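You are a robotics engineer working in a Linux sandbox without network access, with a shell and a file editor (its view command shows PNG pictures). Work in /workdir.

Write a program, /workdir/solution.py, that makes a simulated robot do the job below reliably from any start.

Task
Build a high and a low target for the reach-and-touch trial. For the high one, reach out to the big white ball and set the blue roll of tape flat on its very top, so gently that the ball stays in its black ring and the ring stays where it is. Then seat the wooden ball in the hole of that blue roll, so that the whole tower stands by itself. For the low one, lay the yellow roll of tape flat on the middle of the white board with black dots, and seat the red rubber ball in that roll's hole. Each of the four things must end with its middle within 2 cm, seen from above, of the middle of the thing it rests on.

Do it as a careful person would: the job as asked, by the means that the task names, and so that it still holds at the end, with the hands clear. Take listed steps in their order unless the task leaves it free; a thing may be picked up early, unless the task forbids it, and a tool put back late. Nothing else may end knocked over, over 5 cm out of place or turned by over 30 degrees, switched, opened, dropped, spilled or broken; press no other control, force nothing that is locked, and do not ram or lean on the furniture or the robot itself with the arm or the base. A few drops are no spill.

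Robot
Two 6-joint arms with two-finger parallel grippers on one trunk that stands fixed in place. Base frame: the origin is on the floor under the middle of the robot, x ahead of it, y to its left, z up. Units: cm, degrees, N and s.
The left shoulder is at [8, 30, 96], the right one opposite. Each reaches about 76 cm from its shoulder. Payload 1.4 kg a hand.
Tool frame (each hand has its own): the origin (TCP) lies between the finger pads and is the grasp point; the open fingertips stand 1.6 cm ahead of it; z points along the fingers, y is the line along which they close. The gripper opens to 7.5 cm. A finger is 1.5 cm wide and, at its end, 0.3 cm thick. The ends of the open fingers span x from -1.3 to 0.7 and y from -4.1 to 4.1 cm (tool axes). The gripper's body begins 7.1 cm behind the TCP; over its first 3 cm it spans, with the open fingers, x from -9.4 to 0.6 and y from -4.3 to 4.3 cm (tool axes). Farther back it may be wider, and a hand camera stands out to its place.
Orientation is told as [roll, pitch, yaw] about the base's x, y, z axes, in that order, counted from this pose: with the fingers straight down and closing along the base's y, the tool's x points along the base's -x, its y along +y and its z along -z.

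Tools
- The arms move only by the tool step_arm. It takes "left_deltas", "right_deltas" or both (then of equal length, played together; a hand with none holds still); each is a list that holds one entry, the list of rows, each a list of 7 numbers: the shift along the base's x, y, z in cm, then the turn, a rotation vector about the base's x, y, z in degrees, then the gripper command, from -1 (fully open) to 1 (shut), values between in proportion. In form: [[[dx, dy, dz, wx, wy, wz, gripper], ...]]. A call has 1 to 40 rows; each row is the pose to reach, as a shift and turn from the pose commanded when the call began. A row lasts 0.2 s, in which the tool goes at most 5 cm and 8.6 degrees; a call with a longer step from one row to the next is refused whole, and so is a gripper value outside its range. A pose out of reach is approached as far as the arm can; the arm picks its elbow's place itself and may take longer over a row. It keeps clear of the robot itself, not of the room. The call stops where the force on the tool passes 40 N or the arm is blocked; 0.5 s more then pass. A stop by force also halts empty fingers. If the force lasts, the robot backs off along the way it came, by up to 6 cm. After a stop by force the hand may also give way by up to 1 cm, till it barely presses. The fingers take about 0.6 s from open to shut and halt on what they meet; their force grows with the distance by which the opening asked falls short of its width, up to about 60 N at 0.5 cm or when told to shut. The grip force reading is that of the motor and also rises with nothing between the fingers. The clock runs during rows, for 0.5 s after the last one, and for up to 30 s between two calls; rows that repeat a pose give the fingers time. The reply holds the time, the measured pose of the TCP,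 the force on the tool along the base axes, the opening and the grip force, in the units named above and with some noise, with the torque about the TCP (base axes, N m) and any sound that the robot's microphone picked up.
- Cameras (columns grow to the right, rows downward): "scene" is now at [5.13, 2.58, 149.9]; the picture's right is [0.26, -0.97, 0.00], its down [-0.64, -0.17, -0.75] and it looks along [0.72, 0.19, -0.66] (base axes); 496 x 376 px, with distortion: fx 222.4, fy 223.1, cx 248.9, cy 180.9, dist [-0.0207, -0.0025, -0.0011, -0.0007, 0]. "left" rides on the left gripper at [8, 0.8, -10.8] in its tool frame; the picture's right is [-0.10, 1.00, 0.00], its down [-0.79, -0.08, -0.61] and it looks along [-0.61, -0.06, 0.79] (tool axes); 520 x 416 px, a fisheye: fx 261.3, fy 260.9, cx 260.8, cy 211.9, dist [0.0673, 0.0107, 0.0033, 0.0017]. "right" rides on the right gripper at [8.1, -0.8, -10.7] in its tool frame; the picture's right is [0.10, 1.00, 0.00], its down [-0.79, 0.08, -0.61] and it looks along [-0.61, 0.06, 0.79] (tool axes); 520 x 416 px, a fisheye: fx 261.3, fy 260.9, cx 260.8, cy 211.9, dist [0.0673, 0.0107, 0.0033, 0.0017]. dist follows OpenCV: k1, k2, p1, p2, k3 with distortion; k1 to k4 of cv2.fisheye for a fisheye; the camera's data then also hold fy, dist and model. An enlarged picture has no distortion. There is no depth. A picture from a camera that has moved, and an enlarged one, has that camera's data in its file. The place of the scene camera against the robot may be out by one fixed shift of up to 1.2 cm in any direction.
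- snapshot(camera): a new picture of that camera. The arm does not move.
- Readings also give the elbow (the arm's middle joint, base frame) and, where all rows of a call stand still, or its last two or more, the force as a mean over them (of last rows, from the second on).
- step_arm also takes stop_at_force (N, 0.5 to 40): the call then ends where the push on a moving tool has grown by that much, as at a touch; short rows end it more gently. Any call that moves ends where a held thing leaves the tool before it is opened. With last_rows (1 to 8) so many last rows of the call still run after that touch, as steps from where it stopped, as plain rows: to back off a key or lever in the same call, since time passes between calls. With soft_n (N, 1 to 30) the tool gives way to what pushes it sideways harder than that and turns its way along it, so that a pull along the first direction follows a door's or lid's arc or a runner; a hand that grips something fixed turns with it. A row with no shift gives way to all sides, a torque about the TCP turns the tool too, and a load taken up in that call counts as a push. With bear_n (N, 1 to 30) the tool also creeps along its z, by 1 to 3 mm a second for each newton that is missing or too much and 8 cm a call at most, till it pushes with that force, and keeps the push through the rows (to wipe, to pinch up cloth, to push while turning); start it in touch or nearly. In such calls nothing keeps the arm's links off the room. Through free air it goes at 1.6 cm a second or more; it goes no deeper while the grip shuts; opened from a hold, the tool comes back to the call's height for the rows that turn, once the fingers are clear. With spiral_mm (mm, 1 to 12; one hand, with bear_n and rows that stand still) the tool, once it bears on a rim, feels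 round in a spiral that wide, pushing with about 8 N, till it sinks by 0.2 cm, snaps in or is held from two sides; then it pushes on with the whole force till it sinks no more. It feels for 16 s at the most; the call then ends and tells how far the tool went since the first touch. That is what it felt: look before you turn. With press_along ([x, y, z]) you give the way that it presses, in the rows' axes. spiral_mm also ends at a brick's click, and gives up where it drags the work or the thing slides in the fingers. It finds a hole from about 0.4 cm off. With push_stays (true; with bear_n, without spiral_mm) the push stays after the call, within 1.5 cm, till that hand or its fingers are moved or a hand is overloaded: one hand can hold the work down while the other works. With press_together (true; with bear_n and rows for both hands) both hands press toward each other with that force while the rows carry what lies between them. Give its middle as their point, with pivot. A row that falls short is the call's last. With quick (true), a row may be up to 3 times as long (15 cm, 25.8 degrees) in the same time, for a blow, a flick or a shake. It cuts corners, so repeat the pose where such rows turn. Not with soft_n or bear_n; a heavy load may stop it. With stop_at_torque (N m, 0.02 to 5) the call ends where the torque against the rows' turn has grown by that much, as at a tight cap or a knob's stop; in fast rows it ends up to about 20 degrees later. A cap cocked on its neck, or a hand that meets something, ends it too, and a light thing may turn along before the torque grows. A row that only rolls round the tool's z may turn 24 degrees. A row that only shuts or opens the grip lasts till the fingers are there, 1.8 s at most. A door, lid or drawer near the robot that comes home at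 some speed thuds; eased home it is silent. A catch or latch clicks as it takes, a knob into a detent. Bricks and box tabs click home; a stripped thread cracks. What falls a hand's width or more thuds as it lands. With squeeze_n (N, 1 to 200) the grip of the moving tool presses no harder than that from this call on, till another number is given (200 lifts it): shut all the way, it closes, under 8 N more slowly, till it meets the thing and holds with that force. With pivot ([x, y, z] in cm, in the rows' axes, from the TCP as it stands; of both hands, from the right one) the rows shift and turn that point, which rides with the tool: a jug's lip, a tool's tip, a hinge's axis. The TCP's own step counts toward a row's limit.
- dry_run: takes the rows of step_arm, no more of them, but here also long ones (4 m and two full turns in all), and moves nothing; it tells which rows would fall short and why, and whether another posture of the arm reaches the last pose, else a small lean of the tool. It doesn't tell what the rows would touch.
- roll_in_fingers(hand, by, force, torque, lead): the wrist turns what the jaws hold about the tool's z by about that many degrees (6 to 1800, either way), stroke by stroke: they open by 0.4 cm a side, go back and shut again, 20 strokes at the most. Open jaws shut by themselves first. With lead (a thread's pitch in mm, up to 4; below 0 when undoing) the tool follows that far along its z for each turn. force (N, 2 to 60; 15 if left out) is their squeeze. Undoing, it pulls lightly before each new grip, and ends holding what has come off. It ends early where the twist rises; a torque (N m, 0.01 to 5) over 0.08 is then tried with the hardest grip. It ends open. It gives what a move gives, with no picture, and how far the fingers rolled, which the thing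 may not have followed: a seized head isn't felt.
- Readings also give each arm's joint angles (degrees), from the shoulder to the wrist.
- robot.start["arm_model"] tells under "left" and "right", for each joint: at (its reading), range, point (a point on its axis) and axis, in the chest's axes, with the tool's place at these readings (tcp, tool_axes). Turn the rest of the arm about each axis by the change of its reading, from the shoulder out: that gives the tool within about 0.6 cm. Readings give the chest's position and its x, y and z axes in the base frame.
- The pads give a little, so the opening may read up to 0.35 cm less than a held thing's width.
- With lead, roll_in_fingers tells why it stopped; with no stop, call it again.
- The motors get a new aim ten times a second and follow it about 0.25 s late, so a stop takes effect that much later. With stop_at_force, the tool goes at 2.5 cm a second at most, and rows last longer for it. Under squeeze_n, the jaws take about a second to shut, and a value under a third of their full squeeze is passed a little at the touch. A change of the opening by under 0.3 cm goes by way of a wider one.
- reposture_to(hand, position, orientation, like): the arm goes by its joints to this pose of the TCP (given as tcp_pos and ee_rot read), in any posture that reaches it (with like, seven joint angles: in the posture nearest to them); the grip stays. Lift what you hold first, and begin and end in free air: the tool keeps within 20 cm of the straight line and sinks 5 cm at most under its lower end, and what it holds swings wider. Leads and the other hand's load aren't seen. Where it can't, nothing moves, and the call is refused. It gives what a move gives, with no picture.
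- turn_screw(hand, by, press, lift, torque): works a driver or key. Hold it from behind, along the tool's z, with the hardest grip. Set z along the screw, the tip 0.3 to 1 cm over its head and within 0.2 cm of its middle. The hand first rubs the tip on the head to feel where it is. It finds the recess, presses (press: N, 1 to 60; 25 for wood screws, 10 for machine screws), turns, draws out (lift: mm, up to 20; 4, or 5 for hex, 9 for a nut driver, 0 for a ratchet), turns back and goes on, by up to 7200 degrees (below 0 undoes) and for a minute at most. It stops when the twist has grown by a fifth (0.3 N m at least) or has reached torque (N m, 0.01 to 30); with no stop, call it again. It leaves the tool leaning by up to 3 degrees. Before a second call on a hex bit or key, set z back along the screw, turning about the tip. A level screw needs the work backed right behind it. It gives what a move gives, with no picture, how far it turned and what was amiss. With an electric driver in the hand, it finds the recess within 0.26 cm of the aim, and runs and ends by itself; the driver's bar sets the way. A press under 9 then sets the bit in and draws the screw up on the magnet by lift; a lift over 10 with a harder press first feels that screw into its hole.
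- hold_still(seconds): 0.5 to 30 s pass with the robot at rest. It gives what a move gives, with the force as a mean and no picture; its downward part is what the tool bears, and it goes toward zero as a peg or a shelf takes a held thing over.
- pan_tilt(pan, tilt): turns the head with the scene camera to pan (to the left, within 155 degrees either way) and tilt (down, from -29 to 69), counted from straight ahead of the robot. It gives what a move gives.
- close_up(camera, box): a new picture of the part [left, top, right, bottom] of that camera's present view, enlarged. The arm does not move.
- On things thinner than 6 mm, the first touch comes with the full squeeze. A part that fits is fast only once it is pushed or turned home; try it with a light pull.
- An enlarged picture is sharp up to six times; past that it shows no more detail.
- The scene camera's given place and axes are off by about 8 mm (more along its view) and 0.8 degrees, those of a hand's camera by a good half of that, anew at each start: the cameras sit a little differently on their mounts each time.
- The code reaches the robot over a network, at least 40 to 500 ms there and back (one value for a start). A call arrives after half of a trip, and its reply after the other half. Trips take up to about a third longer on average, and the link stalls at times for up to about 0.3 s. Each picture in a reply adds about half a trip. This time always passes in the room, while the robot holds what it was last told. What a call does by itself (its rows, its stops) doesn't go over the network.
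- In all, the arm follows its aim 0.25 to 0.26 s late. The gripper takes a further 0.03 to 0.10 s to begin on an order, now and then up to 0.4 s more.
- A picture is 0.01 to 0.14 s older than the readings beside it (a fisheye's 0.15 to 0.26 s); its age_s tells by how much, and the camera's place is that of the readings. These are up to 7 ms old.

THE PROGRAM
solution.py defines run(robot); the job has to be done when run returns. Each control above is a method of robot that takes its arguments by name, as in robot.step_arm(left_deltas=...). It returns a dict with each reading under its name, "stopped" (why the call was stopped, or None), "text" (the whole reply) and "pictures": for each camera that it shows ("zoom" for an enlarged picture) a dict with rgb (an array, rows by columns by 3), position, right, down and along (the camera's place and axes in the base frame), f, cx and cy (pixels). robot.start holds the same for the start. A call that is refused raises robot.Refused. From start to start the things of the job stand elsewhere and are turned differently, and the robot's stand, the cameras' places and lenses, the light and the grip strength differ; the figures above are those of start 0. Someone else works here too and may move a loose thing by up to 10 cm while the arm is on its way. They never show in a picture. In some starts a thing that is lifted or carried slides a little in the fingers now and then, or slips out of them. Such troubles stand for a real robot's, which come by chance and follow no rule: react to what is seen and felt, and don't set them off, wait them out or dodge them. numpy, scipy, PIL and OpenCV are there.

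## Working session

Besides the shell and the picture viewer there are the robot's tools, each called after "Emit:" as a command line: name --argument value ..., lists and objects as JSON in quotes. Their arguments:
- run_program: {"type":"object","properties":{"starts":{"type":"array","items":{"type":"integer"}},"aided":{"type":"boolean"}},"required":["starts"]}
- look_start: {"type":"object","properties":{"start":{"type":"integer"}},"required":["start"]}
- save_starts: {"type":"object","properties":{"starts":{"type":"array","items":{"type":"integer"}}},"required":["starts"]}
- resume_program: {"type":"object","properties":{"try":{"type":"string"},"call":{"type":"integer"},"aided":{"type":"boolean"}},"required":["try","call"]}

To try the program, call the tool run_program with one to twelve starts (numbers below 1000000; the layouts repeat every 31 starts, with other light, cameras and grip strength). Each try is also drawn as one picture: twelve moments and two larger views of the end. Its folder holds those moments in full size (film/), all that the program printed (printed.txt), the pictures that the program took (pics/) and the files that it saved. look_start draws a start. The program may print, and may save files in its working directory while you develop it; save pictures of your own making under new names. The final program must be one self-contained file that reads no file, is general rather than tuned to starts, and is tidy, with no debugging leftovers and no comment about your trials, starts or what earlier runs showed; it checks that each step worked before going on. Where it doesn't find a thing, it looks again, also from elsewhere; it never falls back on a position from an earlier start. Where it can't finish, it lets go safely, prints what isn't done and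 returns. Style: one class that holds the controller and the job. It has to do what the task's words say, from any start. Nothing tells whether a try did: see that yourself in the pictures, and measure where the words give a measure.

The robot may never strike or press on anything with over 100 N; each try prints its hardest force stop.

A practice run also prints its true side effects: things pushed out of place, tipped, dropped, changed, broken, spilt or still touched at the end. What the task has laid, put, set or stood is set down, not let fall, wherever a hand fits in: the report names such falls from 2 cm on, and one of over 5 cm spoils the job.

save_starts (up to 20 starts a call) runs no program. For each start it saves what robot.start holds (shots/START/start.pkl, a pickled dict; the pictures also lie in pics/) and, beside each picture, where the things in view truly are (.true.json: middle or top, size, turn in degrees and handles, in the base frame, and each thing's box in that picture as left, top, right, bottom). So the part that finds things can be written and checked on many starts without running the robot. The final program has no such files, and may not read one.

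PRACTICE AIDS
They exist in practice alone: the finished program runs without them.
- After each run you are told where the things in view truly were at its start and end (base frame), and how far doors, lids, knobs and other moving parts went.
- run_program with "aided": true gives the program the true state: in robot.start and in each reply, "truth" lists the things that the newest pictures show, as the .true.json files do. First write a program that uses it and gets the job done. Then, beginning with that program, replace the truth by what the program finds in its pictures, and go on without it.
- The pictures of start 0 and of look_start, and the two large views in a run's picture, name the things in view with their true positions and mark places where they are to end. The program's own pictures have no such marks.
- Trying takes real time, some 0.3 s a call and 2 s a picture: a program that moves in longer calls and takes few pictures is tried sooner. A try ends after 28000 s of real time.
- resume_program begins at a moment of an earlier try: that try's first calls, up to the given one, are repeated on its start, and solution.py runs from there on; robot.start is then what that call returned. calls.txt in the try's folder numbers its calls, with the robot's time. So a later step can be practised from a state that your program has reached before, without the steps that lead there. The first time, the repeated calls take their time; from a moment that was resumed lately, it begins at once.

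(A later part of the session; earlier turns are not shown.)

```bash
cd /workdir; cat > solution.py <<'E'
import numpy as np, pickle
from scipy.spatial.transform import Rotation as Rot
R0=np.diag([-1.,1,-1])
def ori(yaw,tilt):
    return Rot.from_euler('z',yaw,degrees=True).as_matrix()@Rot.from_euler('y',-tilt,degrees=True).as_matrix()@R0
def run(robot):
    np.set_printoptions(precision=2,suppress=True,linewidth=200)
    log=[('start',robot.start)]
    S={'r':robot.start}
    def call(name,**k):
        r=getattr(robot,name)(**k); log.append((name,r))
        if 'left_tcp_pos' in r: S['r']=r
        return r
    def pose(h):
        r=S['r']; return np.array(r[h+'_tcp_pos']),Rot.from_euler('xyz',r[h+'_ee_rot'],degrees=True).as_matrix()@R0
    def move(h,p,R,g=-1):
        p0,Rn=pose(h); d=np.array(p)-p0; w=np.degrees(Rot.from_matrix(R@Rn.T).as_rotvec())
        n=int(max(np.linalg.norm(d)/3,np.linalg.norm(w)/6))+1
        rows=[[*(d*(i+1)/n),*(w*(i+1)/n),g] for i in range(n)]
        r=call('step_arm',**{h+'_deltas':[[[float(x) for x in q] for q in rows]]})
        p1,R1=pose(h)
        print(h,'to',np.array(p),'err',p1-p,np.degrees(Rot.from_matrix(R1@R.T).as_rotvec()),r['stopped'],r[h+'_wrist_force'],r[h+'_joint angles'],list(r['pictures']),r['t'])
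        return r
    r=move('left',(40,32,104),ori(0,0)); print(r['text']); print(r.keys())
    move('right',(40,-32,104),ori(0,0))
    r=call('pan_tilt',pan=-5,tilt=50); print(r['text'],list(r['pictures']))
    r=call('snapshot',camera='scene'); print(r['text'],r.keys())
    for t in r['truth']:
        if t['name'] in('insulating tape','white ball','wooden ball','red ball','dot calibration board'):
            b=t['box'];cx,cy=(b[0]+b[2])/2,(b[1]+b[3])/2
            z=call('close_up',camera='scene',box=[int(cx-41),int(cy-31),int(cx+41),int(cy+31)])
            print(z['text'],{k:(v if k!='rgb' else v.shape) for k,v in z['pictures']['zoom'].items()})
    for p,y,t in [((50,0,98),20,10),((52,2,92),30,10),((50,-17,95),10,20),((45,-8,95),20,0),((45,-8,98),50,50),((50,-22,100),45,70),((60,-23,101),8,70),((71,-22,101),8,70)]:
        move('right',p,ori(y,t));move('right',p,ori(y,t));move('right',p,ori(y,t))
        call('snapshot',camera='right')
    r=call('snapshot',camera='scene')
    call('close_up',camera='scene',box=[250,80,410,200])
    z=call('close_up',camera='right',box=[130,104,390,312])
    print(z['text'],{k:(v if k!='rgb' else v.shape) for k,v in z['pictures']['zoom'].items()})
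    for ax in (2,0,1):
        for sg in (1,-1):
            for i in range(6):
                d=[0.]*6+[-1]; d[ax]=0.2*sg*(-1 if ax==0 else 1)
                r=call('step_arm',right_deltas=[[d]])
                print(ax,d[ax],r['right_tcp_pos'],r['right_ee_rot'],r['right_joint angles'],r['right_wrist_force'])
    r=call('hold_still',seconds=2);print(r['text'])
    move('right',(50,-25,105),ori(30,70))
    move('right',(40,-5,110),ori(90,0))
    call('snapshot',camera='scene')
    call('close_up',camera='scene',box=[160,80,360,230])
    move('left',(40,22,110),ori(-60,40))
    call('snapshot',camera='left');call('snapshot',camera='right')
    move('right',(45,-5,110),ori(20,0))
    call('snapshot',camera='left')
    pickle.dump(log,open('log.pkl','wb'))
E
```

```text
(no output)
```

Emit:
run_program --starts '[0]' --aided true

```text
start 0: the program crashed; ended at 5 s after 4 calls; force stops 0; side effects: none; picture: runs/003_start0/film.png
truly, at the start (base frame, cm): insulating tape middle [54.4, -17.6, 85.9], turned -99.0 degrees; white ball middle [71.0, -22.0, 90.2], turned -90.0 degrees; wooden ball middle [45.0, -7.0, 87.5], turned -90.0 degrees; insulating tape middle [53.2, 15.9, 85.9], turned -22.0 degrees; dot calibration board middle [54.0, 3.0, 85.3], turned -90.0 degrees; red ball middle [42.0, 20.0, 88.0], turned -90.0 degrees; speed dial middle [62.8, 22.0, 91.0], turned to -50.0 degrees (shut -50.0, open 50.0); touch probe middle [46.0, 53.9, 86.0], turned -90.0 degrees; touch meter switch middle [63.3, 7.8, 91.0], turned to 25.0 degrees (shut -25.0, open 25.0); rubber ball ring middle [71.0, -22.0, 85.7], turned -90.0 degrees; zero button middle [62.9, -1.5, 90.9], slid to -0.0 (shut 0.0, open 0.4); turntable platter middle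 [77.5, 28.2, 90.6], turned to 0.0 degrees (shut 0.0, open 360.0); reset button middle [73.0, 48.5, 89.9], slid to -0.0 (shut 0.0, open 0.4); roll timer switch middle [72.3, 55.5, 90.0], turned to -25.0 degrees (shut -25.0, open 25.0)
truly, at the end (base frame, cm): insulating tape middle [54.4, -17.6, 85.9], turned -99.0 degrees; white ball middle [71.0, -22.0, 90.2], turned -90.0 degrees; wooden ball middle [45.0, -7.0, 87.5], turned -90.0 degrees; insulating tape middle [53.2, 15.9, 85.9], turned -22.0 degrees; dot calibration board middle [54.0, 3.0, 85.3], turned -90.0 degrees; red ball middle [42.0, 20.0, 88.0], turned -90.0 degrees; turntable switch middle [62.2, 37.0, 90.5], turned to -25.0 degrees (shut -25.0, open 25.0); speed dial middle [62.8, 22.0, 91.0], turned to -50.0 degrees (shut -50.0, open 50.0); touch probe middle [46.0, 53.9, 86.0], turned -90.0 degrees; touch meter switch middle [63.3, 7.8, 91.0], turned to 25.0 degrees (shut -25.0, open 25.0); rubber ball ring middle [71.0, -22.0, 85.7], turned -90.0 degrees; reset button middle [73.0, 48.5, 89.9], slid to -0.0 (shut 0.0, open 0.4); zero button middle [62.9, -1.5, 90.9], slid to -0.0 (shut 0.0, open 0.4); turntable platter middle [77.5, 28.2, 90.6], turned to 0.0 degrees (shut 0.0, open 360.0); roll timer switch middle [72.3, 55.5, 90.0], turned to -25.0 degrees (shut -25.0, open 25.0)
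truly, parts that move: speed dial turns from -50 (shut) to 50 (open) degrees: -50 at the start, -50 to -50 on the way, -50 at the end; touch meter switch turns from -25 (shut) to 25 (open) degrees: 25 at the start, 25 to 25 on the way, 25 at the end; zero button slides from 0 (shut) to 4 (open) mm: -0 at the start, -0 to -0 on the way, -0 at the end; turntable platter turns from 0 (shut) to 360 (open) degrees: 0 at the start, 0 to 0 on the way, 0 at the end; reset button slides from 0 (shut) to 4 (open) mm: -0 at the start, -0 to -0 on the way, -0 at the end; roll timer switch turns from -25 (shut) to 25 (open) degrees: -25 at the start, -25 to -25 on the way, -25 at the end; turntable switch turns from -25 (shut) to 25 (open) degrees: -25 at the start, -25 to -25 on the way, -25 at the end
0.0
left_joint angles: [-2.2, 25.2, 0.0, 66.9, 87.4, 90.3, -2.4]
left_elbow: [19.2, 30.5, 119.9]
left hand out of reach, approached as far as the arm can: row 5 (row 5: joint 4 at its end (1 is at the shoulder); short by 0.6 cm and 0.0 degrees)
right_tcp_pos: [39.74, -30.13, 88.41]
right_ee_rot: [0.2, -0.1, 0.0]
right_wrist_force: [-0.2, -0.2, -0.3]
right_torque: [-0.01, -0.04, 0.0]
right_grip_width: 7.5
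right_finger_force: 0.0
right_joint angles: [-0.3, 26.8, 0.0, 93.3, 59.8, 89.8, -0.3]
right_elbow: [19.9, -30.1, 119.61]
left joints allow a turn about the tool's z of: [120.0, -120.0]
chest position: [-0.0, -0.0, 96.0]
chest axes: [[1.0, 0.0, 0.0], [0.0, 1.0, 0.0], [0.0, 0.0, 1.0]]
head pan, tilt: [14.9, 41.6]
dict_keys(['stopped', 'text', 't', 'left_tcp_pos', 'left_ee_rot', 'left_wrist_force', 'left_torque', 'left_grip_width', 'left_finger_force', 'left_joint angles', 'left_elbow', 'left hand out of reach, approached as far as the arm can', 'right_tcp_pos', 'right_ee_rot', 'right_wrist_force', 'right_torque', 'right_grip_width', 'right_finger_force', 'right_joint angles', 'right_elbow', "left joints allow a turn about the tool's z of", 'chest position', 'chest axes', 'head pan, tilt', 'truth', 'pictures'])
right to [ 40 -32 104] err [-0.25  0.67 -3.09] [ 0.1 -0.4 -0.1] None [-2.1, 0.8, -2.3] [-2.0, 25.4, 0.0, 66.7, 87.5, 89.9, -2.0] [] 3.1
t: 4.5
left_tcp_pos: [39.75, 31.55, 100.87]
left_ee_rot: [0.3, -0.5, -0.2]
left_wrist_force: [-3.9, -1.3, -2.7]
left_torque: [0.0, -0.04, 0.02]
left_grip_width: 7.5
left_finger_force: 0.0
left_joint angles: [-2.2, 25.3, 0.0, 66.9, 87.3, 90.3, -2.4]
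left_elbow: [19.3, 30.49, 119.9]
right_tcp_pos: [39.76, -31.33, 100.9]
right_ee_rot: [0.1, -0.4, -0.1]
right_wrist_force: [-3.1, 0.7, -1.8]
right_torque: [-0.03, -0.02, -0.04]
right_grip_width: 7.5
right_finger_force: 0.0
right_joint angles: [-2.0, 25.4, 0.0, 66.7, 87.5, 89.9, -2.0]
right_elbow: [19.31, -30.5, 119.9]
chest position: [-0.0, -0.0, 96.0]
chest axes: [[1.0, 0.0, 0.0], [0.0, 1.0, 0.0], [0.0, 0.0, 1.0]]
head pan, tilt: [-5.0, 49.9] []
taken dict_keys(['stopped', 'text', 'taken', 'truth', 'pictures'])
Traceback (most recent call last):
  File "solution.py", line 30, in run
    b=t['box'];cx,cy=(b[0]+b[2])/2,(b[1]+b[3])/2
      ~^^^^^^^
KeyError: 'box'
```

```bash
cd /workdir; python3 - <<'E'
s=open('solution.py').read()
s=s.replace("b=t['box'];cx,cy=(b[0]+b[2])/2,(b[1]+b[3])/2","P=r['pictures']['scene'];v=np.array(t['centre'])-P['position'];cx=P['cx']+P['f']*(v@P['right'])/(v@P['along']);cy=P['cy']+P['f']*(v@P['down'])/(v@P['along'])")
s=s.replace("(40,32,104),ori(0,0)","(40,32,104),ori(0,20)").replace("(40,-32,104),ori(0,0)","(40,-32,104),ori(0,20)")
s=s.replace("(40,-5,110),ori(90,0)","(40,-5,101),ori(100,0)").replace("(40,22,110),ori(-60,40)","(40,22,105),ori(-60,40)").replace("(45,-5,110),ori(20,0)","(45,-5,101),ori(20,10)")
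open('solution.py','w').write(s)
E
ls -R runs/003_start0 | head -40; cat runs/003_start0/calls.txt
```

```text
runs/003_start0:
calls.txt
film
film.png
pics
printed.txt
solution.py

runs/003_start0/film:
00_0s.png
01_0s.png
02_0s.png
03_5s.png
04_5s.png
05_5s.png
06_5s.png
07_5s.png
08_5s.png
09_5s.png
10_5s.png
11_5s.png

runs/003_start0/pics:
000_left.json
000_left.png
000_right.json
000_right.png
000_scene.json
000_scene.png
004_scene.json
004_scene.png
1 1.6 s step_arm
2 3.1 s step_arm
3 4.5 s pan_tilt
4 4.5 s snapshot
```

Emit:
run_program --starts '[0]' --aided true

```text
start 0: the program ran to its end; ended at 75 s after 91 calls; force stops 0; side effects: none; picture: runs/004_start0/film.png
truly, at the start (base frame, cm): insulating tape middle [54.4, -17.6, 85.9], turned -99.0 degrees; white ball middle [71.0, -22.0, 90.2], turned -90.0 degrees; wooden ball middle [45.0, -7.0, 87.5], turned -90.0 degrees; insulating tape middle [53.2, 15.9, 85.9], turned -22.0 degrees; dot calibration board middle [54.0, 3.0, 85.3], turned -90.0 degrees; red ball middle [42.0, 20.0, 88.0], turned -90.0 degrees; speed dial middle [62.8, 22.0, 91.0], turned to -50.0 degrees (shut -50.0, open 50.0); touch probe middle [46.0, 53.9, 86.0], turned -90.0 degrees; touch meter switch middle [63.3, 7.8, 91.0], turned to 25.0 degrees (shut -25.0, open 25.0); rubber ball ring middle [71.0, -22.0, 85.7], turned -90.0 degrees; zero button middle [62.9, -1.5, 90.9], slid to -0.0 (shut 0.0, open 0.4); turntable platter middle [77.5, 28.2, 90.6], turned to 0.0 degrees (shut 0.0, open 360.0); reset button middle [73.0, 48.5, 89.9], slid to -0.0 (shut 0.0, open 0.4); roll timer switch middle [72.3, 55.5, 90.0], turned to -25.0 degrees (shut -25.0, open 25.0)
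truly, at the end (base frame, cm): insulating tape middle [54.4, -17.6, 85.9], turned -99.0 degrees; white ball middle [71.0, -22.0, 90.2], turned -90.0 degrees; wooden ball middle [45.0, -7.0, 87.5], turned -90.0 degrees; insulating tape middle [53.2, 15.9, 85.9], turned -22.0 degrees; dot calibration board middle [54.0, 3.0, 85.3], turned -90.0 degrees; red ball middle [42.0, 20.0, 88.0], turned -90.0 degrees; zero button middle [62.9, -1.5, 90.9], slid to -0.0 (shut 0.0, open 0.4); speed dial middle [62.8, 22.0, 91.0], turned to -50.0 degrees (shut -50.0, open 50.0); touch meter switch middle [63.3, 7.8, 91.0], turned to 25.0 degrees (shut -25.0, open 25.0); turntable switch middle [62.2, 37.0, 90.5], turned to -25.0 degrees (shut -25.0, open 25.0); rubber ball ring middle [71.0, -22.0, 85.7], turned -90.0 degrees; touch meter cup middle [76.0, 3.0, 92.0], slid to 0.0 (shut -0.1, open 0.6); turntable platter middle [77.5, 28.2, 90.6], turned to 0.0 degrees (shut 0.0, open 360.0); touch probe middle [46.0, 53.9, 86.0], turned -90.0 degrees
truly, parts that move: speed dial turns from -50 (shut) to 50 (open) degrees: -50 at the start, -50 to -50 on the way, -50 at the end; touch meter switch turns from -25 (shut) to 25 (open) degrees: 25 at the start, 25 to 25 on the way, 25 at the end; zero button slides from 0 (shut) to 4 (open) mm: -0 at the start, -0 to -0 on the way, -0 at the end; turntable platter turns from 0 (shut) to 360 (open) degrees: 0 at the start, 0 to 0 on the way, 0 at the end; reset button slides from 0 (shut) to 4 (open) mm: -0 at the start, -0 to -0 on the way, -0 at the end; roll timer switch turns from -25 (shut) to 25 (open) degrees: -25 at the start, -25 to -25 on the way, -25 at the end; touch meter cup slides from -1 (shut) to 6 (open) mm: 0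 at the start, 0 to 0 on the way, 0 at the end; turntable switch turns from -25 (shut) to 25 (open) degrees: -25 at the start, -25 to -25 on the way, -25 at the end
.93, -22.02, 100.77] [0.3, -70.0, 7.8] [6.7, 40.8, 0.0, 69.4, -0.3, 88.7, -0.4] [-11.6, -2.2, -1.0]
1 0.2 [70.99, -21.98, 100.79] [0.3, -70.0, 7.9] [6.7, 41.1, 0.0, 69.0, -0.1, 88.7, -0.4] [-13.0, -2.2, -2.3]
1 0.2 [70.99, -21.69, 100.8] [0.2, -70.1, 8.1] [7.0, 41.1, 0.0, 69.0, -0.1, 88.8, -0.4] [-6.8, -0.9, -1.3]
1 0.2 [71.05, -21.49, 100.77] [0.1, -70.0, 8.3] [7.2, 41.3, 0.0, 68.6, 0.1, 89.0, -0.4] [-6.4, -1.3, -2.3]
1 0.2 [71.01, -21.21, 100.77] [0.0, -70.0, 8.3] [7.5, 41.3, 0.0, 68.6, 0.1, 89.2, -0.3] [-5.6, -1.3, -1.4]
1 -0.2 [70.99, -21.29, 100.77] [0.0, -70.0, 8.3] [7.4, 41.3, 0.0, 68.6, 0.1, 89.2, -0.3] [-5.7, -0.8, -0.9]
1 -0.2 [71.03, -21.5, 100.81] [0.1, -70.1, 8.1] [7.2, 41.3, 0.0, 68.6, 0.0, 89.1, -0.3] [3.7, 0.8, 0.0]
1 -0.2 [71.04, -21.62, 100.78] [0.1, -70.0, 8.0] [7.2, 41.3, 0.0, 68.6, 0.1, 89.1, -0.3] [-3.6, -0.3, -0.2]
1 -0.2 [71.08, -21.89, 100.75] [0.2, -69.9, 7.8] [6.8, 41.3, 0.0, 68.6, 0.2, 88.9, -0.3] [-3.0, 0.1, -1.1]
1 -0.2 [71.07, -21.99, 100.73] [0.2, -69.9, 7.7] [6.8, 41.3, 0.0, 68.6, 0.2, 88.9, -0.3] [-3.1, -0.1, -1.1]
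1 -0.2 [71.09, -22.1, 100.73] [0.4, -69.9, 7.6] [6.6, 41.3, 0.0, 68.6, 0.2, 88.7, -0.3] [-1.8, -0.1, -0.6]
t: 64.8
left_tcp_pos: [40.03, 31.96, 103.89]
left_ee_rot: [0.0, -19.7, 0.2]
left_wrist_force: [0.3, -0.4, 0.2]
left_mean force: [0.72, -0.1, -0.68]
left_torque: [0.05, -0.02, 0.05]
left_grip_width: 7.5
left_finger_force: 0.0
left_joint angles: [-3.4, 7.9, 0.0, 82.5, 70.0, 88.9, -3.0]
left_elbow: [11.6, 30.3, 122.2]
right_tcp_pos: [71.09, -22.19, 100.75]
right_ee_rot: [0.4, -69.9, 7.5]
right_wrist_force: [-2.2, -0.4, 0.1]
right_mean force: [-2.59, 0.14, -0.62]
right_torque: [-0.01, -0.03, -0.05]
right_grip_width: 7.5
right_finger_force: 0.0
right_joint angles: [6.5, 41.3, 0.0, 68.6, 0.2, 88.7, -0.3]
right_elbow: [25.28, -27.79, 115.8]
chest position: [-0.0, -0.0, 96.0]
chest axes: [[1.0, 0.0, 0.0], [0.0, 1.0, 0.0], [0.0, 0.0, 1.0]]
head pan, tilt: [-4.9, 50.0]
right to [ 50 -25 105] err [ 0.25  0.1  -0.27] [-0.09  0.29  0.09] None [5.3, -0.1, 1.4] [-3.5, -3.1, 0.0, 117.7, -0.7, 58.7, -12.9] [] 67.0
right to [ 40  -5 101] err [ 0.51 -2.23  0.17] [ 6.6  -2.92 -6.29] None [-5.4, -4.4, -3.6] [37.2, 34.3, 0.0, 51.7, 87.4, 86.9, -56.3] [] 70.6
left to [ 40  22 105] err [0.01 0.14 0.21] [ 0.03 -0.25  0.49] None [-4.5, 1.0, -3.2] [3.0, 0.9, 0.0, 91.3, 62.7, 57.6, -49.2] [] 73.8
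right to [ 45  -5 101] err [-3.99 -1.71 -0.07] [-4.93 -1.17 63.2 ] None [-0.5, 0.1, 0.7] [37.0, 37.2, 0.0, 47.5, 87.7, 87.5, -46.4] [] 75.2
```

```bash
cd /workdir; grep -v -E "^(left_|right_|chest|head|t:)" runs/004_start0/printed.txt | cut -c1-420; ls runs/004_start0/pics | grep png
```

```text
left to [ 40  32 104] err [-0.03 -0.14 -0.41] [-0.   0.8  0.1] None [0.2, -1.2, -2.9] [-3.3, 8.1, 0.0, 82.8, 69.9, 88.9, -3.0] [] 1.8
left joints allow a turn about the tool's z of: [120.0, -120.0]
dict_keys(['stopped', 'text', 't', 'left_tcp_pos', 'left_ee_rot', 'left_wrist_force', 'left_torque', 'left_grip_width', 'left_finger_force', 'left_joint angles', 'left_elbow', 'right_tcp_pos', 'right_ee_rot', 'right_wrist_force', 'right_torque', 'right_grip_width', 'right_finger_force', 'right_joint angles', 'right_elbow', "left joints allow a turn about the tool's z of", 'chest position', 'chest axes', 'head pan, ti
right to [ 40 -32 104] err [-0.01  0.3  -0.45] [-0.28  0.5  -0.2 ] None [2.6, 0.8, -1.1] [-2.8, 7.7, 0.0, 83.5, 69.3, 89.3, -2.5] [] 3.6
taken dict_keys(['stopped', 'text', 'taken', 'truth', 'pictures'])
6.02 times; it has an f, cx and cy of its own {'position': array([  4.51,  -0.79, 148.49]), 'right': array([-0.09, -1.  ,  0.  ]), 'down': array([-0.76,  0.07, -0.64]), 'along': array([ 0.64, -0.06, -0.77]), 'f': 1339.8, 'cx': 41.6, 'cy': 174.6, 'age_s': 0.072, 'rgb': (375, 496, 3)}
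6.02 times; it has an f, cx and cy of its own {'position': array([  4.51,  -0.79, 148.49]), 'right': array([-0.09, -1.  ,  0.  ]), 'down': array([-0.76,  0.07, -0.64]), 'along': array([ 0.64, -0.06, -0.77]), 'f': 1338.3, 'cx': 17.5, 'cy': 415.5, 'age_s': 0.073, 'rgb': (375, 496, 3)}
6.03 times; it has an f, cx and cy of its own {'position': array([  4.51,  -0.79, 148.49]), 'right': array([-0.09, -1.  ,  0.  ]), 'down': array([-0.76,  0.07, -0.64]), 'along': array([ 0.64, -0.06, -0.77]), 'f': 1341.2, 'cx': 198.6, 'cy': 48.2, 'age_s': 0.07, 'rgb': (375, 496, 3)}
6.02 times; it has an f, cx and cy of its own {'position': array([  4.51,  -0.79, 148.49]), 'right': array([-0.09, -1.  ,  0.  ]), 'down': array([-0.76,  0.07, -0.64]), 'along': array([ 0.64, -0.06, -0.77]), 'f': 1338.3, 'cx': 609.7, 'cy': 120.2, 'age_s': 0.081, 'rgb': (375, 496, 3)}
6.04 times; it has an f, cx and cy of its own {'position': array([  4.51,  -0.79, 148.49]), 'right': array([-0.09, -1.  ,  0.  ]), 'down': array([-0.76,  0.07, -0.64]), 'along': array([ 0.64, -0.06, -0.77]), 'f': 1342.6, 'cx': 386.5, 'cy': 138.4, 'age_s': 0.068, 'rgb': (375, 496, 3)}
5.98 times; it has an f, cx and cy of its own {'position': array([  4.51,  -0.79, 148.49]), 'right': array([-0.09, -1.  ,  0.  ]), 'down': array([-0.76,  0.07, -0.64]), 'along': array([ 0.64, -0.06, -0.77]), 'f': 1329.7, 'cx': 710.4, 'cy': -35.8, 'age_s': 0.088, 'rgb': (375, 496, 3)}
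right to [50  0 98] err [-3.31 -9.25  2.14] [ 1.25 -3.7  -5.48] None [-7.5, -3.9, -4.0] [26.9, 46.7, 0.0, 32.6, 87.1, 92.8, 12.1] [] 8.1
right to [50  0 98] err [-3.06 -8.97  1.56] [ 1.26 -3.38 -5.26] None [7.5, 3.7, 2.9] [27.0, 48.3, 0.0, 31.2, 87.2, 92.7, 12.0] [] 9.0
right to [50  0 98] err [-3.14 -8.76  1.47] [ 1.14 -3.31 -5.18] None [-2.7, -2.5, -1.5] [27.3, 48.4, 0.0, 31.2, 87.3, 92.8, 12.2] [] 9.8
right to [52  2 92] err [ -4.93 -10.16   7.31] [  1.65  -3.44 -14.45] None [-8.7, -4.6, -3.8] [27.9, 50.1, 0.0, 28.5, 87.9, 92.8, 12.0] [] 10.7
right to [52  2 92] err [-4.65 -9.39  6.6 ] [  1.55  -3.59 -13.39] None [-5.7, -4.1, -2.5] [28.6, 52.3, 0.0, 25.9, 88.1, 92.9, 11.7] [] 11.6
right to [52  2 92] err [-4.39 -8.6   5.85] [  1.5   -3.61 -12.12] None [-4.8, -2.5, -1.9] [29.3, 55.0, 0.0, 22.7, 88.7, 92.8, 11.1] [] 12.3
right to [ 50 -17  95] err [ 0.2   0.16 -0.74] [-0.27  0.97  0.07] None [3.0, 1.4, -0.3] [16.8, 35.3, 0.0, 66.4, 59.4, 92.2, 6.3] [] 13.8
right to [ 50 -17  95] err [0.06 0.01 0.  ] [-0.09 -0.02  0.17] None [3.6, 1.3, 0.7] [16.7, 33.8, 0.0, 67.3, 59.0, 92.3, 6.1] [] 14.6
right to [ 50 -17  95] err [-0.01 -0.03  0.  ] [ 0.  -0.   0.1] None [4.3, 2.3, 1.0] [16.6, 33.6, 0.0, 67.6, 58.9, 92.2, 6.2] [] 15.4
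right to [45 -8 95] err [ 0.79 -2.36  0.84] [ 1.73 -5.33 -1.9 ] None [-12.2, -6.5, -3.9] [25.8, 49.9, 0.0, 37.3, 87.2, 90.9, 7.7] [] 17.0
right to [45 -8 95] err [ 0.72 -2.29  0.69] [ 1.44 -4.79 -1.91] None [-10.1, -5.5, -3.4] [26.0, 50.8, 0.0, 36.0, 88.2, 90.9, 7.8] [] 17.8
right to [45 -8 95] err [ 0.59 -2.2   0.27] [ 1.31 -4.41 -1.91] None [8.8, 5.3, 2.7] [26.1, 50.7, 0.0, 37.2, 87.5, 90.8, 8.0] [] 18.7
right to [45 -8 98] err [-0.06  0.13 -0.48] [-0.17  0.57 -0.12] None [4.8, 2.2, 0.7] [24.0, 8.2, 0.0, 107.8, 17.5, 70.4, -17.3] [] 21.4
right to [45 -8 98] err [-0.02  0.07 -0.21] [-0.08  0.06  0.1 ] None [-0.3, 0.7, -1.1] [23.9, 7.9, 0.0, 107.8, 17.5, 70.3, -17.6] [] 22.2
right to [45 -8 98] err [-0.12 -0.03 -0.23] [-0.22  0.36  0.05] None [-0.8, 0.8, -2.7] [23.9, 7.8, 0.0, 107.7, 17.9, 70.3, -17.6] [] 23.0
right to [ 50 -22 100] err [ 0.12 -0.2   1.11] [-0.  -1.6 -0.2] None [-1.6, 0.0, 3.0] [-3.6, 3.3, 0.0, 119.7, -5.9, 45.3, -21.0] [] 24.9
right to [ 50 -22 100] err [0.19 0.06 0.08] [ 0.19 -0.09  0.29] None [0.3, -1.0, 2.2] [-3.3, 4.8, 0.0, 119.7, -5.9, 45.0, -21.0] [] 25.7
right to [ 50 -22 100] err [-0.09  0.06 -0.51] [ 0.2   0.48 -0.09] None [3.0, -1.2, -1.1] [-3.3, 4.7, 0.0, 120.8, -6.6, 45.4, -20.7] [] 26.5
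right to [ 60 -23 101] err [-0.41  0.    0.31] [ 0.21 -0.27  0.47] None [-8.3, -2.7, -2.1] [7.0, 15.3, 0.0, 106.7, -12.3, 88.6, -0.3] [] 28.6
right to [ 60 -23 101] err [ 0.09 -0.04 -0.21] [-0.15  0.08 -0.08] None [-4.5, -0.8, -1.1] [7.1, 16.7, 0.0, 105.8, -12.3, 89.3, -0.4] [] 29.4
right to [ 60 -23 101] err [ 0.11 -0.04 -0.11] [-0.12  0.08  0.02] None [-4.3, -1.7, -1.9] [7.2, 16.7, 0.0, 105.6, -12.1, 89.3, -0.4] [] 30.2
right to [ 71 -22 101] err [-0.06  0.34  0.77] [-0.02 -0.61  0.02] None [-11.4, -1.3, -3.1] [7.2, 40.4, 0.0, 68.3, 0.7, 89.3, -0.4] [] 31.7
right to [ 71 -22 101] err [0.09 0.13 0.06] [-0.05  0.09 -0.39] None [-5.1, -0.4, -0.1] [7.0, 41.3, 0.0, 67.8, 1.0, 89.3, -0.3] [] 32.5
right to [ 71 -22 101] err [ 0.1  -0.07 -0.08] [0.04 0.21 0.09] None [2.6, 1.0, 2.2] [6.6, 41.3, 0.0, 68.1, 0.8, 88.6, -0.4] [] 33.3
1.78 times; it has an f, cx and cy of its own {'position': array([ 58.52, -24.68,  97.02]), 'right': array([-0.17,  0.98, -0.09]), 'down': array([-0.31,  0.03,  0.95]), 'along': array([0.93, 0.19, 0.3 ]), 'f': 464.6, 'cx': 261.6, 'cy': 268.3, 'age_s': 0.179, 'rgb': (520, 520, 3)}
2 0.2 [71.09, -22.11, 100.92] [0.2, -69.8, 7.8] [6.6, 41.3, 0.0, 68.1, 0.8, 88.6, -0.4] [0.2, 0.6, 0.5]
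2 0.2 [71.1, -22.15, 100.95] [0.2, -69.8, 7.8] [6.5, 41.3, 0.0, 68.0, 0.8, 88.6, -0.4] [-2.4, 1.0, -0.5]
2 0.2 [71.02, -22.18, 100.87] [0.3, -69.5, 7.7] [6.5, 41.3, 0.0, 68.0, 1.2, 88.6, -0.4] [-5.7, 0.0, -2.9]
2 0.2 [71.02, -22.16, 100.83] [0.3, -69.4, 7.7] [6.5, 41.3, 0.0, 68.0, 1.3, 88.6, -0.4] [-3.5, 0.4, -1.9]
2 0.2 [70.97, -22.17, 100.81] [0.3, -69.1, 7.7] [6.5, 41.3, 0.0, 67.8, 1.8, 88.6, -0.4] [-4.5, -0.3, -2.4]
2 0.2 [71.01, -22.2, 101.1] [0.3, -69.2, 7.7] [6.5, 41.3, 0.0, 67.2, 2.3, 88.6, -0.4] [-4.4, -0.2, -2.8]
2 -0.2 [71.07, -22.21, 101.28] [0.3, -69.4, 7.7] [6.5, 41.4, 0.0, 66.8, 2.4, 88.6, -0.4] [-7.6, 0.1, -2.8]
2 -0.2 [71.07, -22.21, 101.29] [0.3, -69.4, 7.7] [6.5, 41.3, 0.0, 66.9, 2.3, 88.6, -0.4] [-1.5, 0.9, -0.7]
2 -0.2 [71.1, -22.21, 101.33] [0.3, -69.6, 7.7] [6.5, 41.3, 0.0, 66.9, 2.2, 88.6, -0.4] [1.5, 0.4, 1.7]
2 -0.2 [71.07, -22.2, 101.05] [0.3, -69.4, 7.7] [6.5, 41.4, 0.0, 67.4, 1.8, 88.6, -0.4] [-5.1, 0.2, 0.2]
2 -0.2 [71.09, -22.17, 101.07] [0.3, -69.7, 7.7] [6.5, 41.3, 0.0, 67.7, 1.3, 88.6, -0.4] [7.7, 1.0, 2.8]
2 -0.2 [71.03, -22.22, 100.75] [0.3, -69.6, 7.7] [6.5, 41.3, 0.0, 68.3, 0.8, 88.6, -0.4] [5.5, 0.8, 1.8]
0 -0.2 [70.91, -22.29, 100.28] [0.3, -69.1, 7.6] [6.4, 41.3, 0.0, 69.1, 0.5, 88.6, -0.4] [4.0, 1.4, 0.0]
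0 -0.2 [70.81, -22.3, 99.95] [0.3, -68.9, 7.6] [6.4, 41.3, 0.0, 69.6, 0.1, 88.6, -0.4] [3.7, 1.3, 1.6]
0 -0.2 [70.66, -22.31, 99.53] [0.4, -68.5, 7.6] [6.5, 41.2, 0.0, 70.3, 0.0, 88.6, -0.4] [10.6, 1.4, 1.6]
0 -0.2 [70.42, -22.32, 99.26] [0.4, -68.2, 7.6] [6.5, 40.8, 0.0, 71.4, -0.4, 88.6, -0.4] [8.0, 1.6, 1.2]
0 -0.2 [70.21, -22.31, 99.31] [0.4, -68.2, 7.6] [6.5, 40.3, 0.0, 72.2, -0.6, 88.6, -0.4] [10.8, 0.9, 1.8]
0 -0.2 [69.93, -22.42, 99.29] [0.4, -68.1, 7.6] [6.4, 39.6, 0.0, 73.4, -1.1, 88.5, -0.4] [9.3, 0.9, 0.9]
0 0.2 [69.92, -22.31, 99.24] [0.4, -68.1, 7.6] [6.5, 39.6, 0.0, 73.3, -1.0, 88.6, -0.4] [1.7, 0.1, -0.4]
0 0.2 [70.04, -22.36, 99.46] [0.4, -68.4, 7.6] [6.5, 39.7, 0.0, 73.0, -1.0, 88.6, -0.4] [-2.8, 0.0, -2.3]
0 0.2 [70.32, -22.32, 100.23] [0.3, -69.3, 7.6] [6.5, 39.7, 0.0, 72.0, -1.0, 88.6, -0.4] [-4.6, -1.1, -1.3]
0 0.2 [70.51, -22.32, 100.69] [0.3, -69.8, 7.7] [6.5, 39.8, 0.0, 71.2, -0.8, 88.6, -0.4] [-6.1, 0.4, -0.9]
0 0.2 [70.77, -22.31, 100.7] [0.3, -69.9, 7.7] [6.4, 40.4, 0.0, 70.2, -0.6, 88.6, -0.4] [-9.3, 0.1, -1.1]
0 0.2 [70.87, -22.32, 100.74] [0.3, -70.0, 7.7] [6.4, 40.7, 0.0, 69.7, -0.4, 88.5, -0.4] [-7.8, 0.2, -1.5]
1 0.2 [70.87, -22.18, 100.77] [0.3, -70.0, 7.7] [6.5, 40.7, 0.0, 69.7, -0.4, 88.6, -0.4] [-5.9, -1.7, -1.1]
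1 0.2 [70.93, -22.02, 100.77] [0.3, -70.0, 7.8] [6.7, 40.8, 0.0, 69.4, -0.3, 88.7, -0.4] [-11.6, -2.2, -1.0]
1 0.2 [70.99, -21.98, 100.79] [0.3, -70.0, 7.9] [6.7, 41.1, 0.0, 69.0, -0.1, 88.7, -0.4] [-13.0, -2.2, -2.3]
1 0.2 [70.99, -21.69, 100.8] [0.2, -70.1, 8.1] [7.0, 41.1, 0.0, 69.0, -0.1, 88.8, -0.4] [-6.8, -0.9, -1.3]
1 0.2 [71.05, -21.49, 100.77] [0.1, -70.0, 8.3] [7.2, 41.3, 0.0, 68.6, 0.1, 89.0, -0.4] [-6.4, -1.3, -2.3]
1 0.2 [71.01, -21.21, 100.77] [0.0, -70.0, 8.3] [7.5, 41.3, 0.0, 68.6, 0.1, 89.2, -0.3] [-5.6, -1.3, -1.4]
1 -0.2 [70.99, -21.29, 100.77] [0.0, -70.0, 8.3] [7.4, 41.3, 0.0, 68.6, 0.1, 89.2, -0.3] [-5.7, -0.8, -0.9]
1 -0.2 [71.03, -21.5, 100.81] [0.1, -70.1, 8.1] [7.2, 41.3, 0.0, 68.6, 0.0, 89.1, -0.3] [3.7, 0.8, 0.0]
1 -0.2 [71.04, -21.62, 100.78] [0.1, -70.0, 8.0] [7.2, 41.3, 0.0, 68.6, 0.1, 89.1, -0.3] [-3.6, -0.3, -0.2]
1 -0.2 [71.08, -21.89, 100.75] [0.2, -69.9, 7.8] [6.8, 41.3, 0.0, 68.6, 0.2, 88.9, -0.3] [-3.0, 0.1, -1.1]
1 -0.2 [71.07, -21.99, 100.73] [0.2, -69.9, 7.7] [6.8, 41.3, 0.0, 68.6, 0.2, 88.9, -0.3] [-3.1, -0.1, -1.1]
1 -0.2 [71.09, -22.1, 100.73] [0.4, -69.9, 7.6] [6.6, 41.3, 0.0, 68.6, 0.2, 88.7, -0.3] [-1.8, -0.1, -0.6]
right to [ 50 -25 105] err [ 0.25  0.1  -0.27] [-0.09  0.29  0.09] None [5.3, -0.1, 1.4] [-3.5, -3.1, 0.0, 117.7, -0.7, 58.7, -12.9] [] 67.0
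right to [ 40  -5 101] err [ 0.51 -2.23  0.17] [ 6.6  -2.92 -6.29] None [-5.4, -4.4, -3.6] [37.2, 34.3, 0.0, 51.7, 87.4, 86.9, -56.3] [] 70.6
left to [ 40  22 105] err [0.01 0.14 0.21] [ 0.03 -0.25  0.49] None [-4.5, 1.0, -3.2] [3.0, 0.9, 0.0, 91.3, 62.7, 57.6, -49.2] [] 73.8
right to [ 45  -5 101] err [-3.99 -1.71 -0.07] [-4.93 -1.17 63.2 ] None [-0.5, 0.1, 0.7] [37.0, 37.2, 0.0, 47.5, 87.7, 87.5, -46.4] [] 75.2
000_left.png
000_right.png
000_scene.png
004_scene.png
005_zoom.png
006_zoom.png
007_zoom.png
008_zoom.png
009_zoom.png
010_zoom.png
014_right.png
019_right.png
023_right.png
028_right.png
033_right.png
037_right.png
042_right.png
046_right.png
047_scene.png
048_zoom.png
049_zoom.png
095_scene.png
096_zoom.png
098_left.png
099_right.png
101_left.png
```

View /workdir/runs/004_start0/film.png

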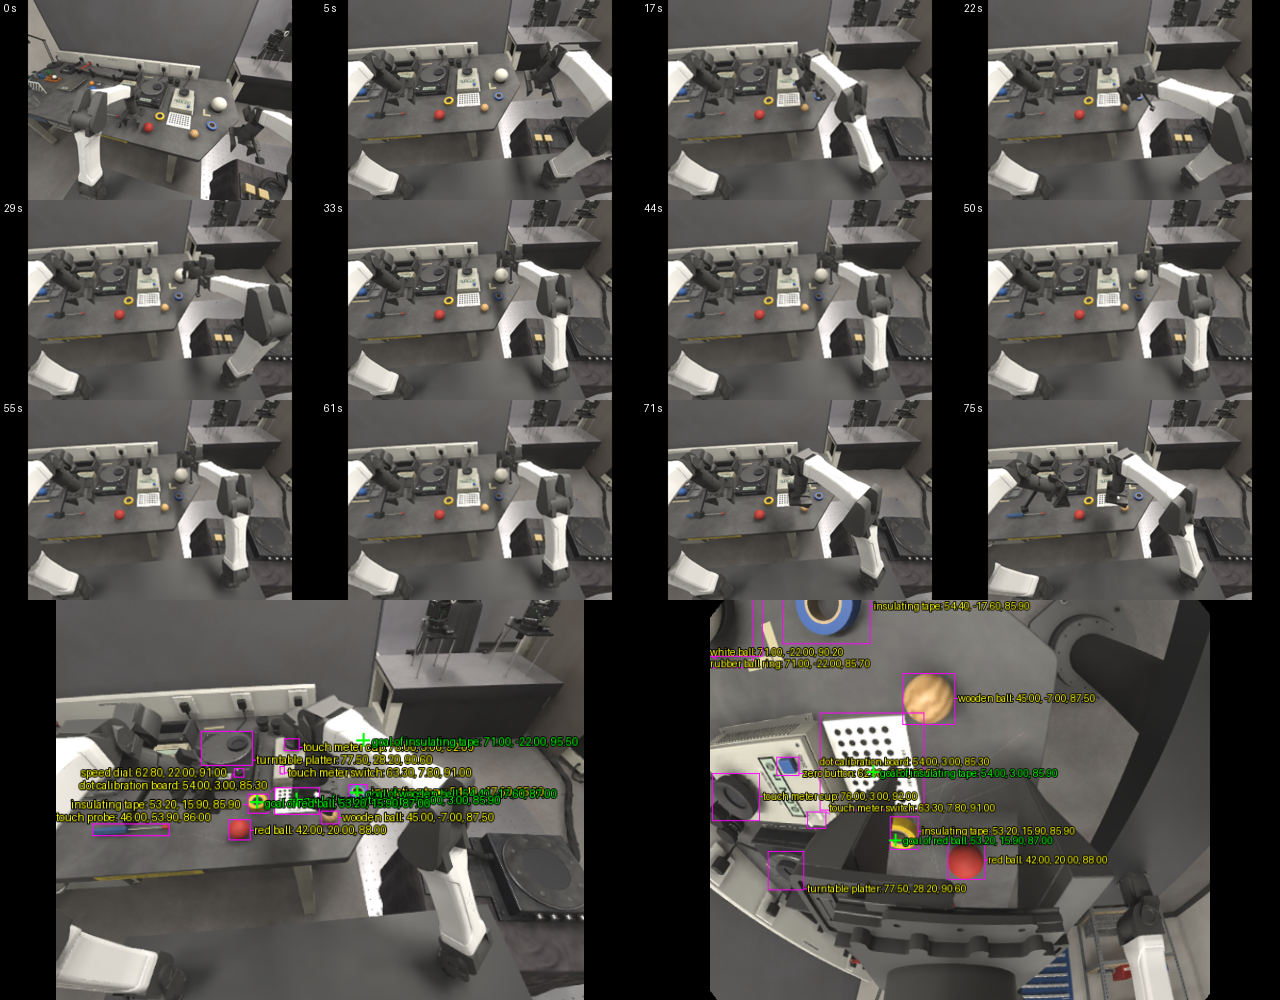

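```bash
cd /workdir; cat > dev/sheet.py <<'E'
import sys
from PIL import Image, ImageDraw
def sheet(files,out,cols=3,scale=1.0):
    ims=[Image.open(f).convert('RGB') for f in files]
    w=int(max(i.width for i in ims)*scale);h=int(max(i.height for i in ims)*scale)
    S=Image.new('RGB',(w*cols,h*((len(ims)+cols-1)//cols)))
    for k,(i,f) in enumerate(zip(ims,files)):
        i=i.resize((int(i.width*scale),int(i.height*scale)),Image.LANCZOS)
        ImageDraw.Draw(i).text((3,3),'/'.join(f.split('/')[-3:]),fill=(0,255,0))
        S.paste(i,(w*(k%cols),h*(k//cols)))
    S.save(out)
if __name__=='__main__':
    sheet(sys.argv[4:],sys.argv[1],int(sys.argv[2]),float(sys.argv[3]))
E
P=runs/004_start0/pics; python3 dev/sheet.py pics/a.png 3 1 $P/00[5-9]_zoom.png $P/010_zoom.png $P/048_zoom.png $P/096_zoom.png $P/004_scene.png; python3 dev/sheet.py pics/b.png 4 0.95 $P/0[1-4]?_right.png $P/098_left.png $P/099_right.png $P/101_left.png; ls runs/004_start0
```

```text
calls.txt
film
film.png
log.pkl
pics
printed.txt
solution.py
```

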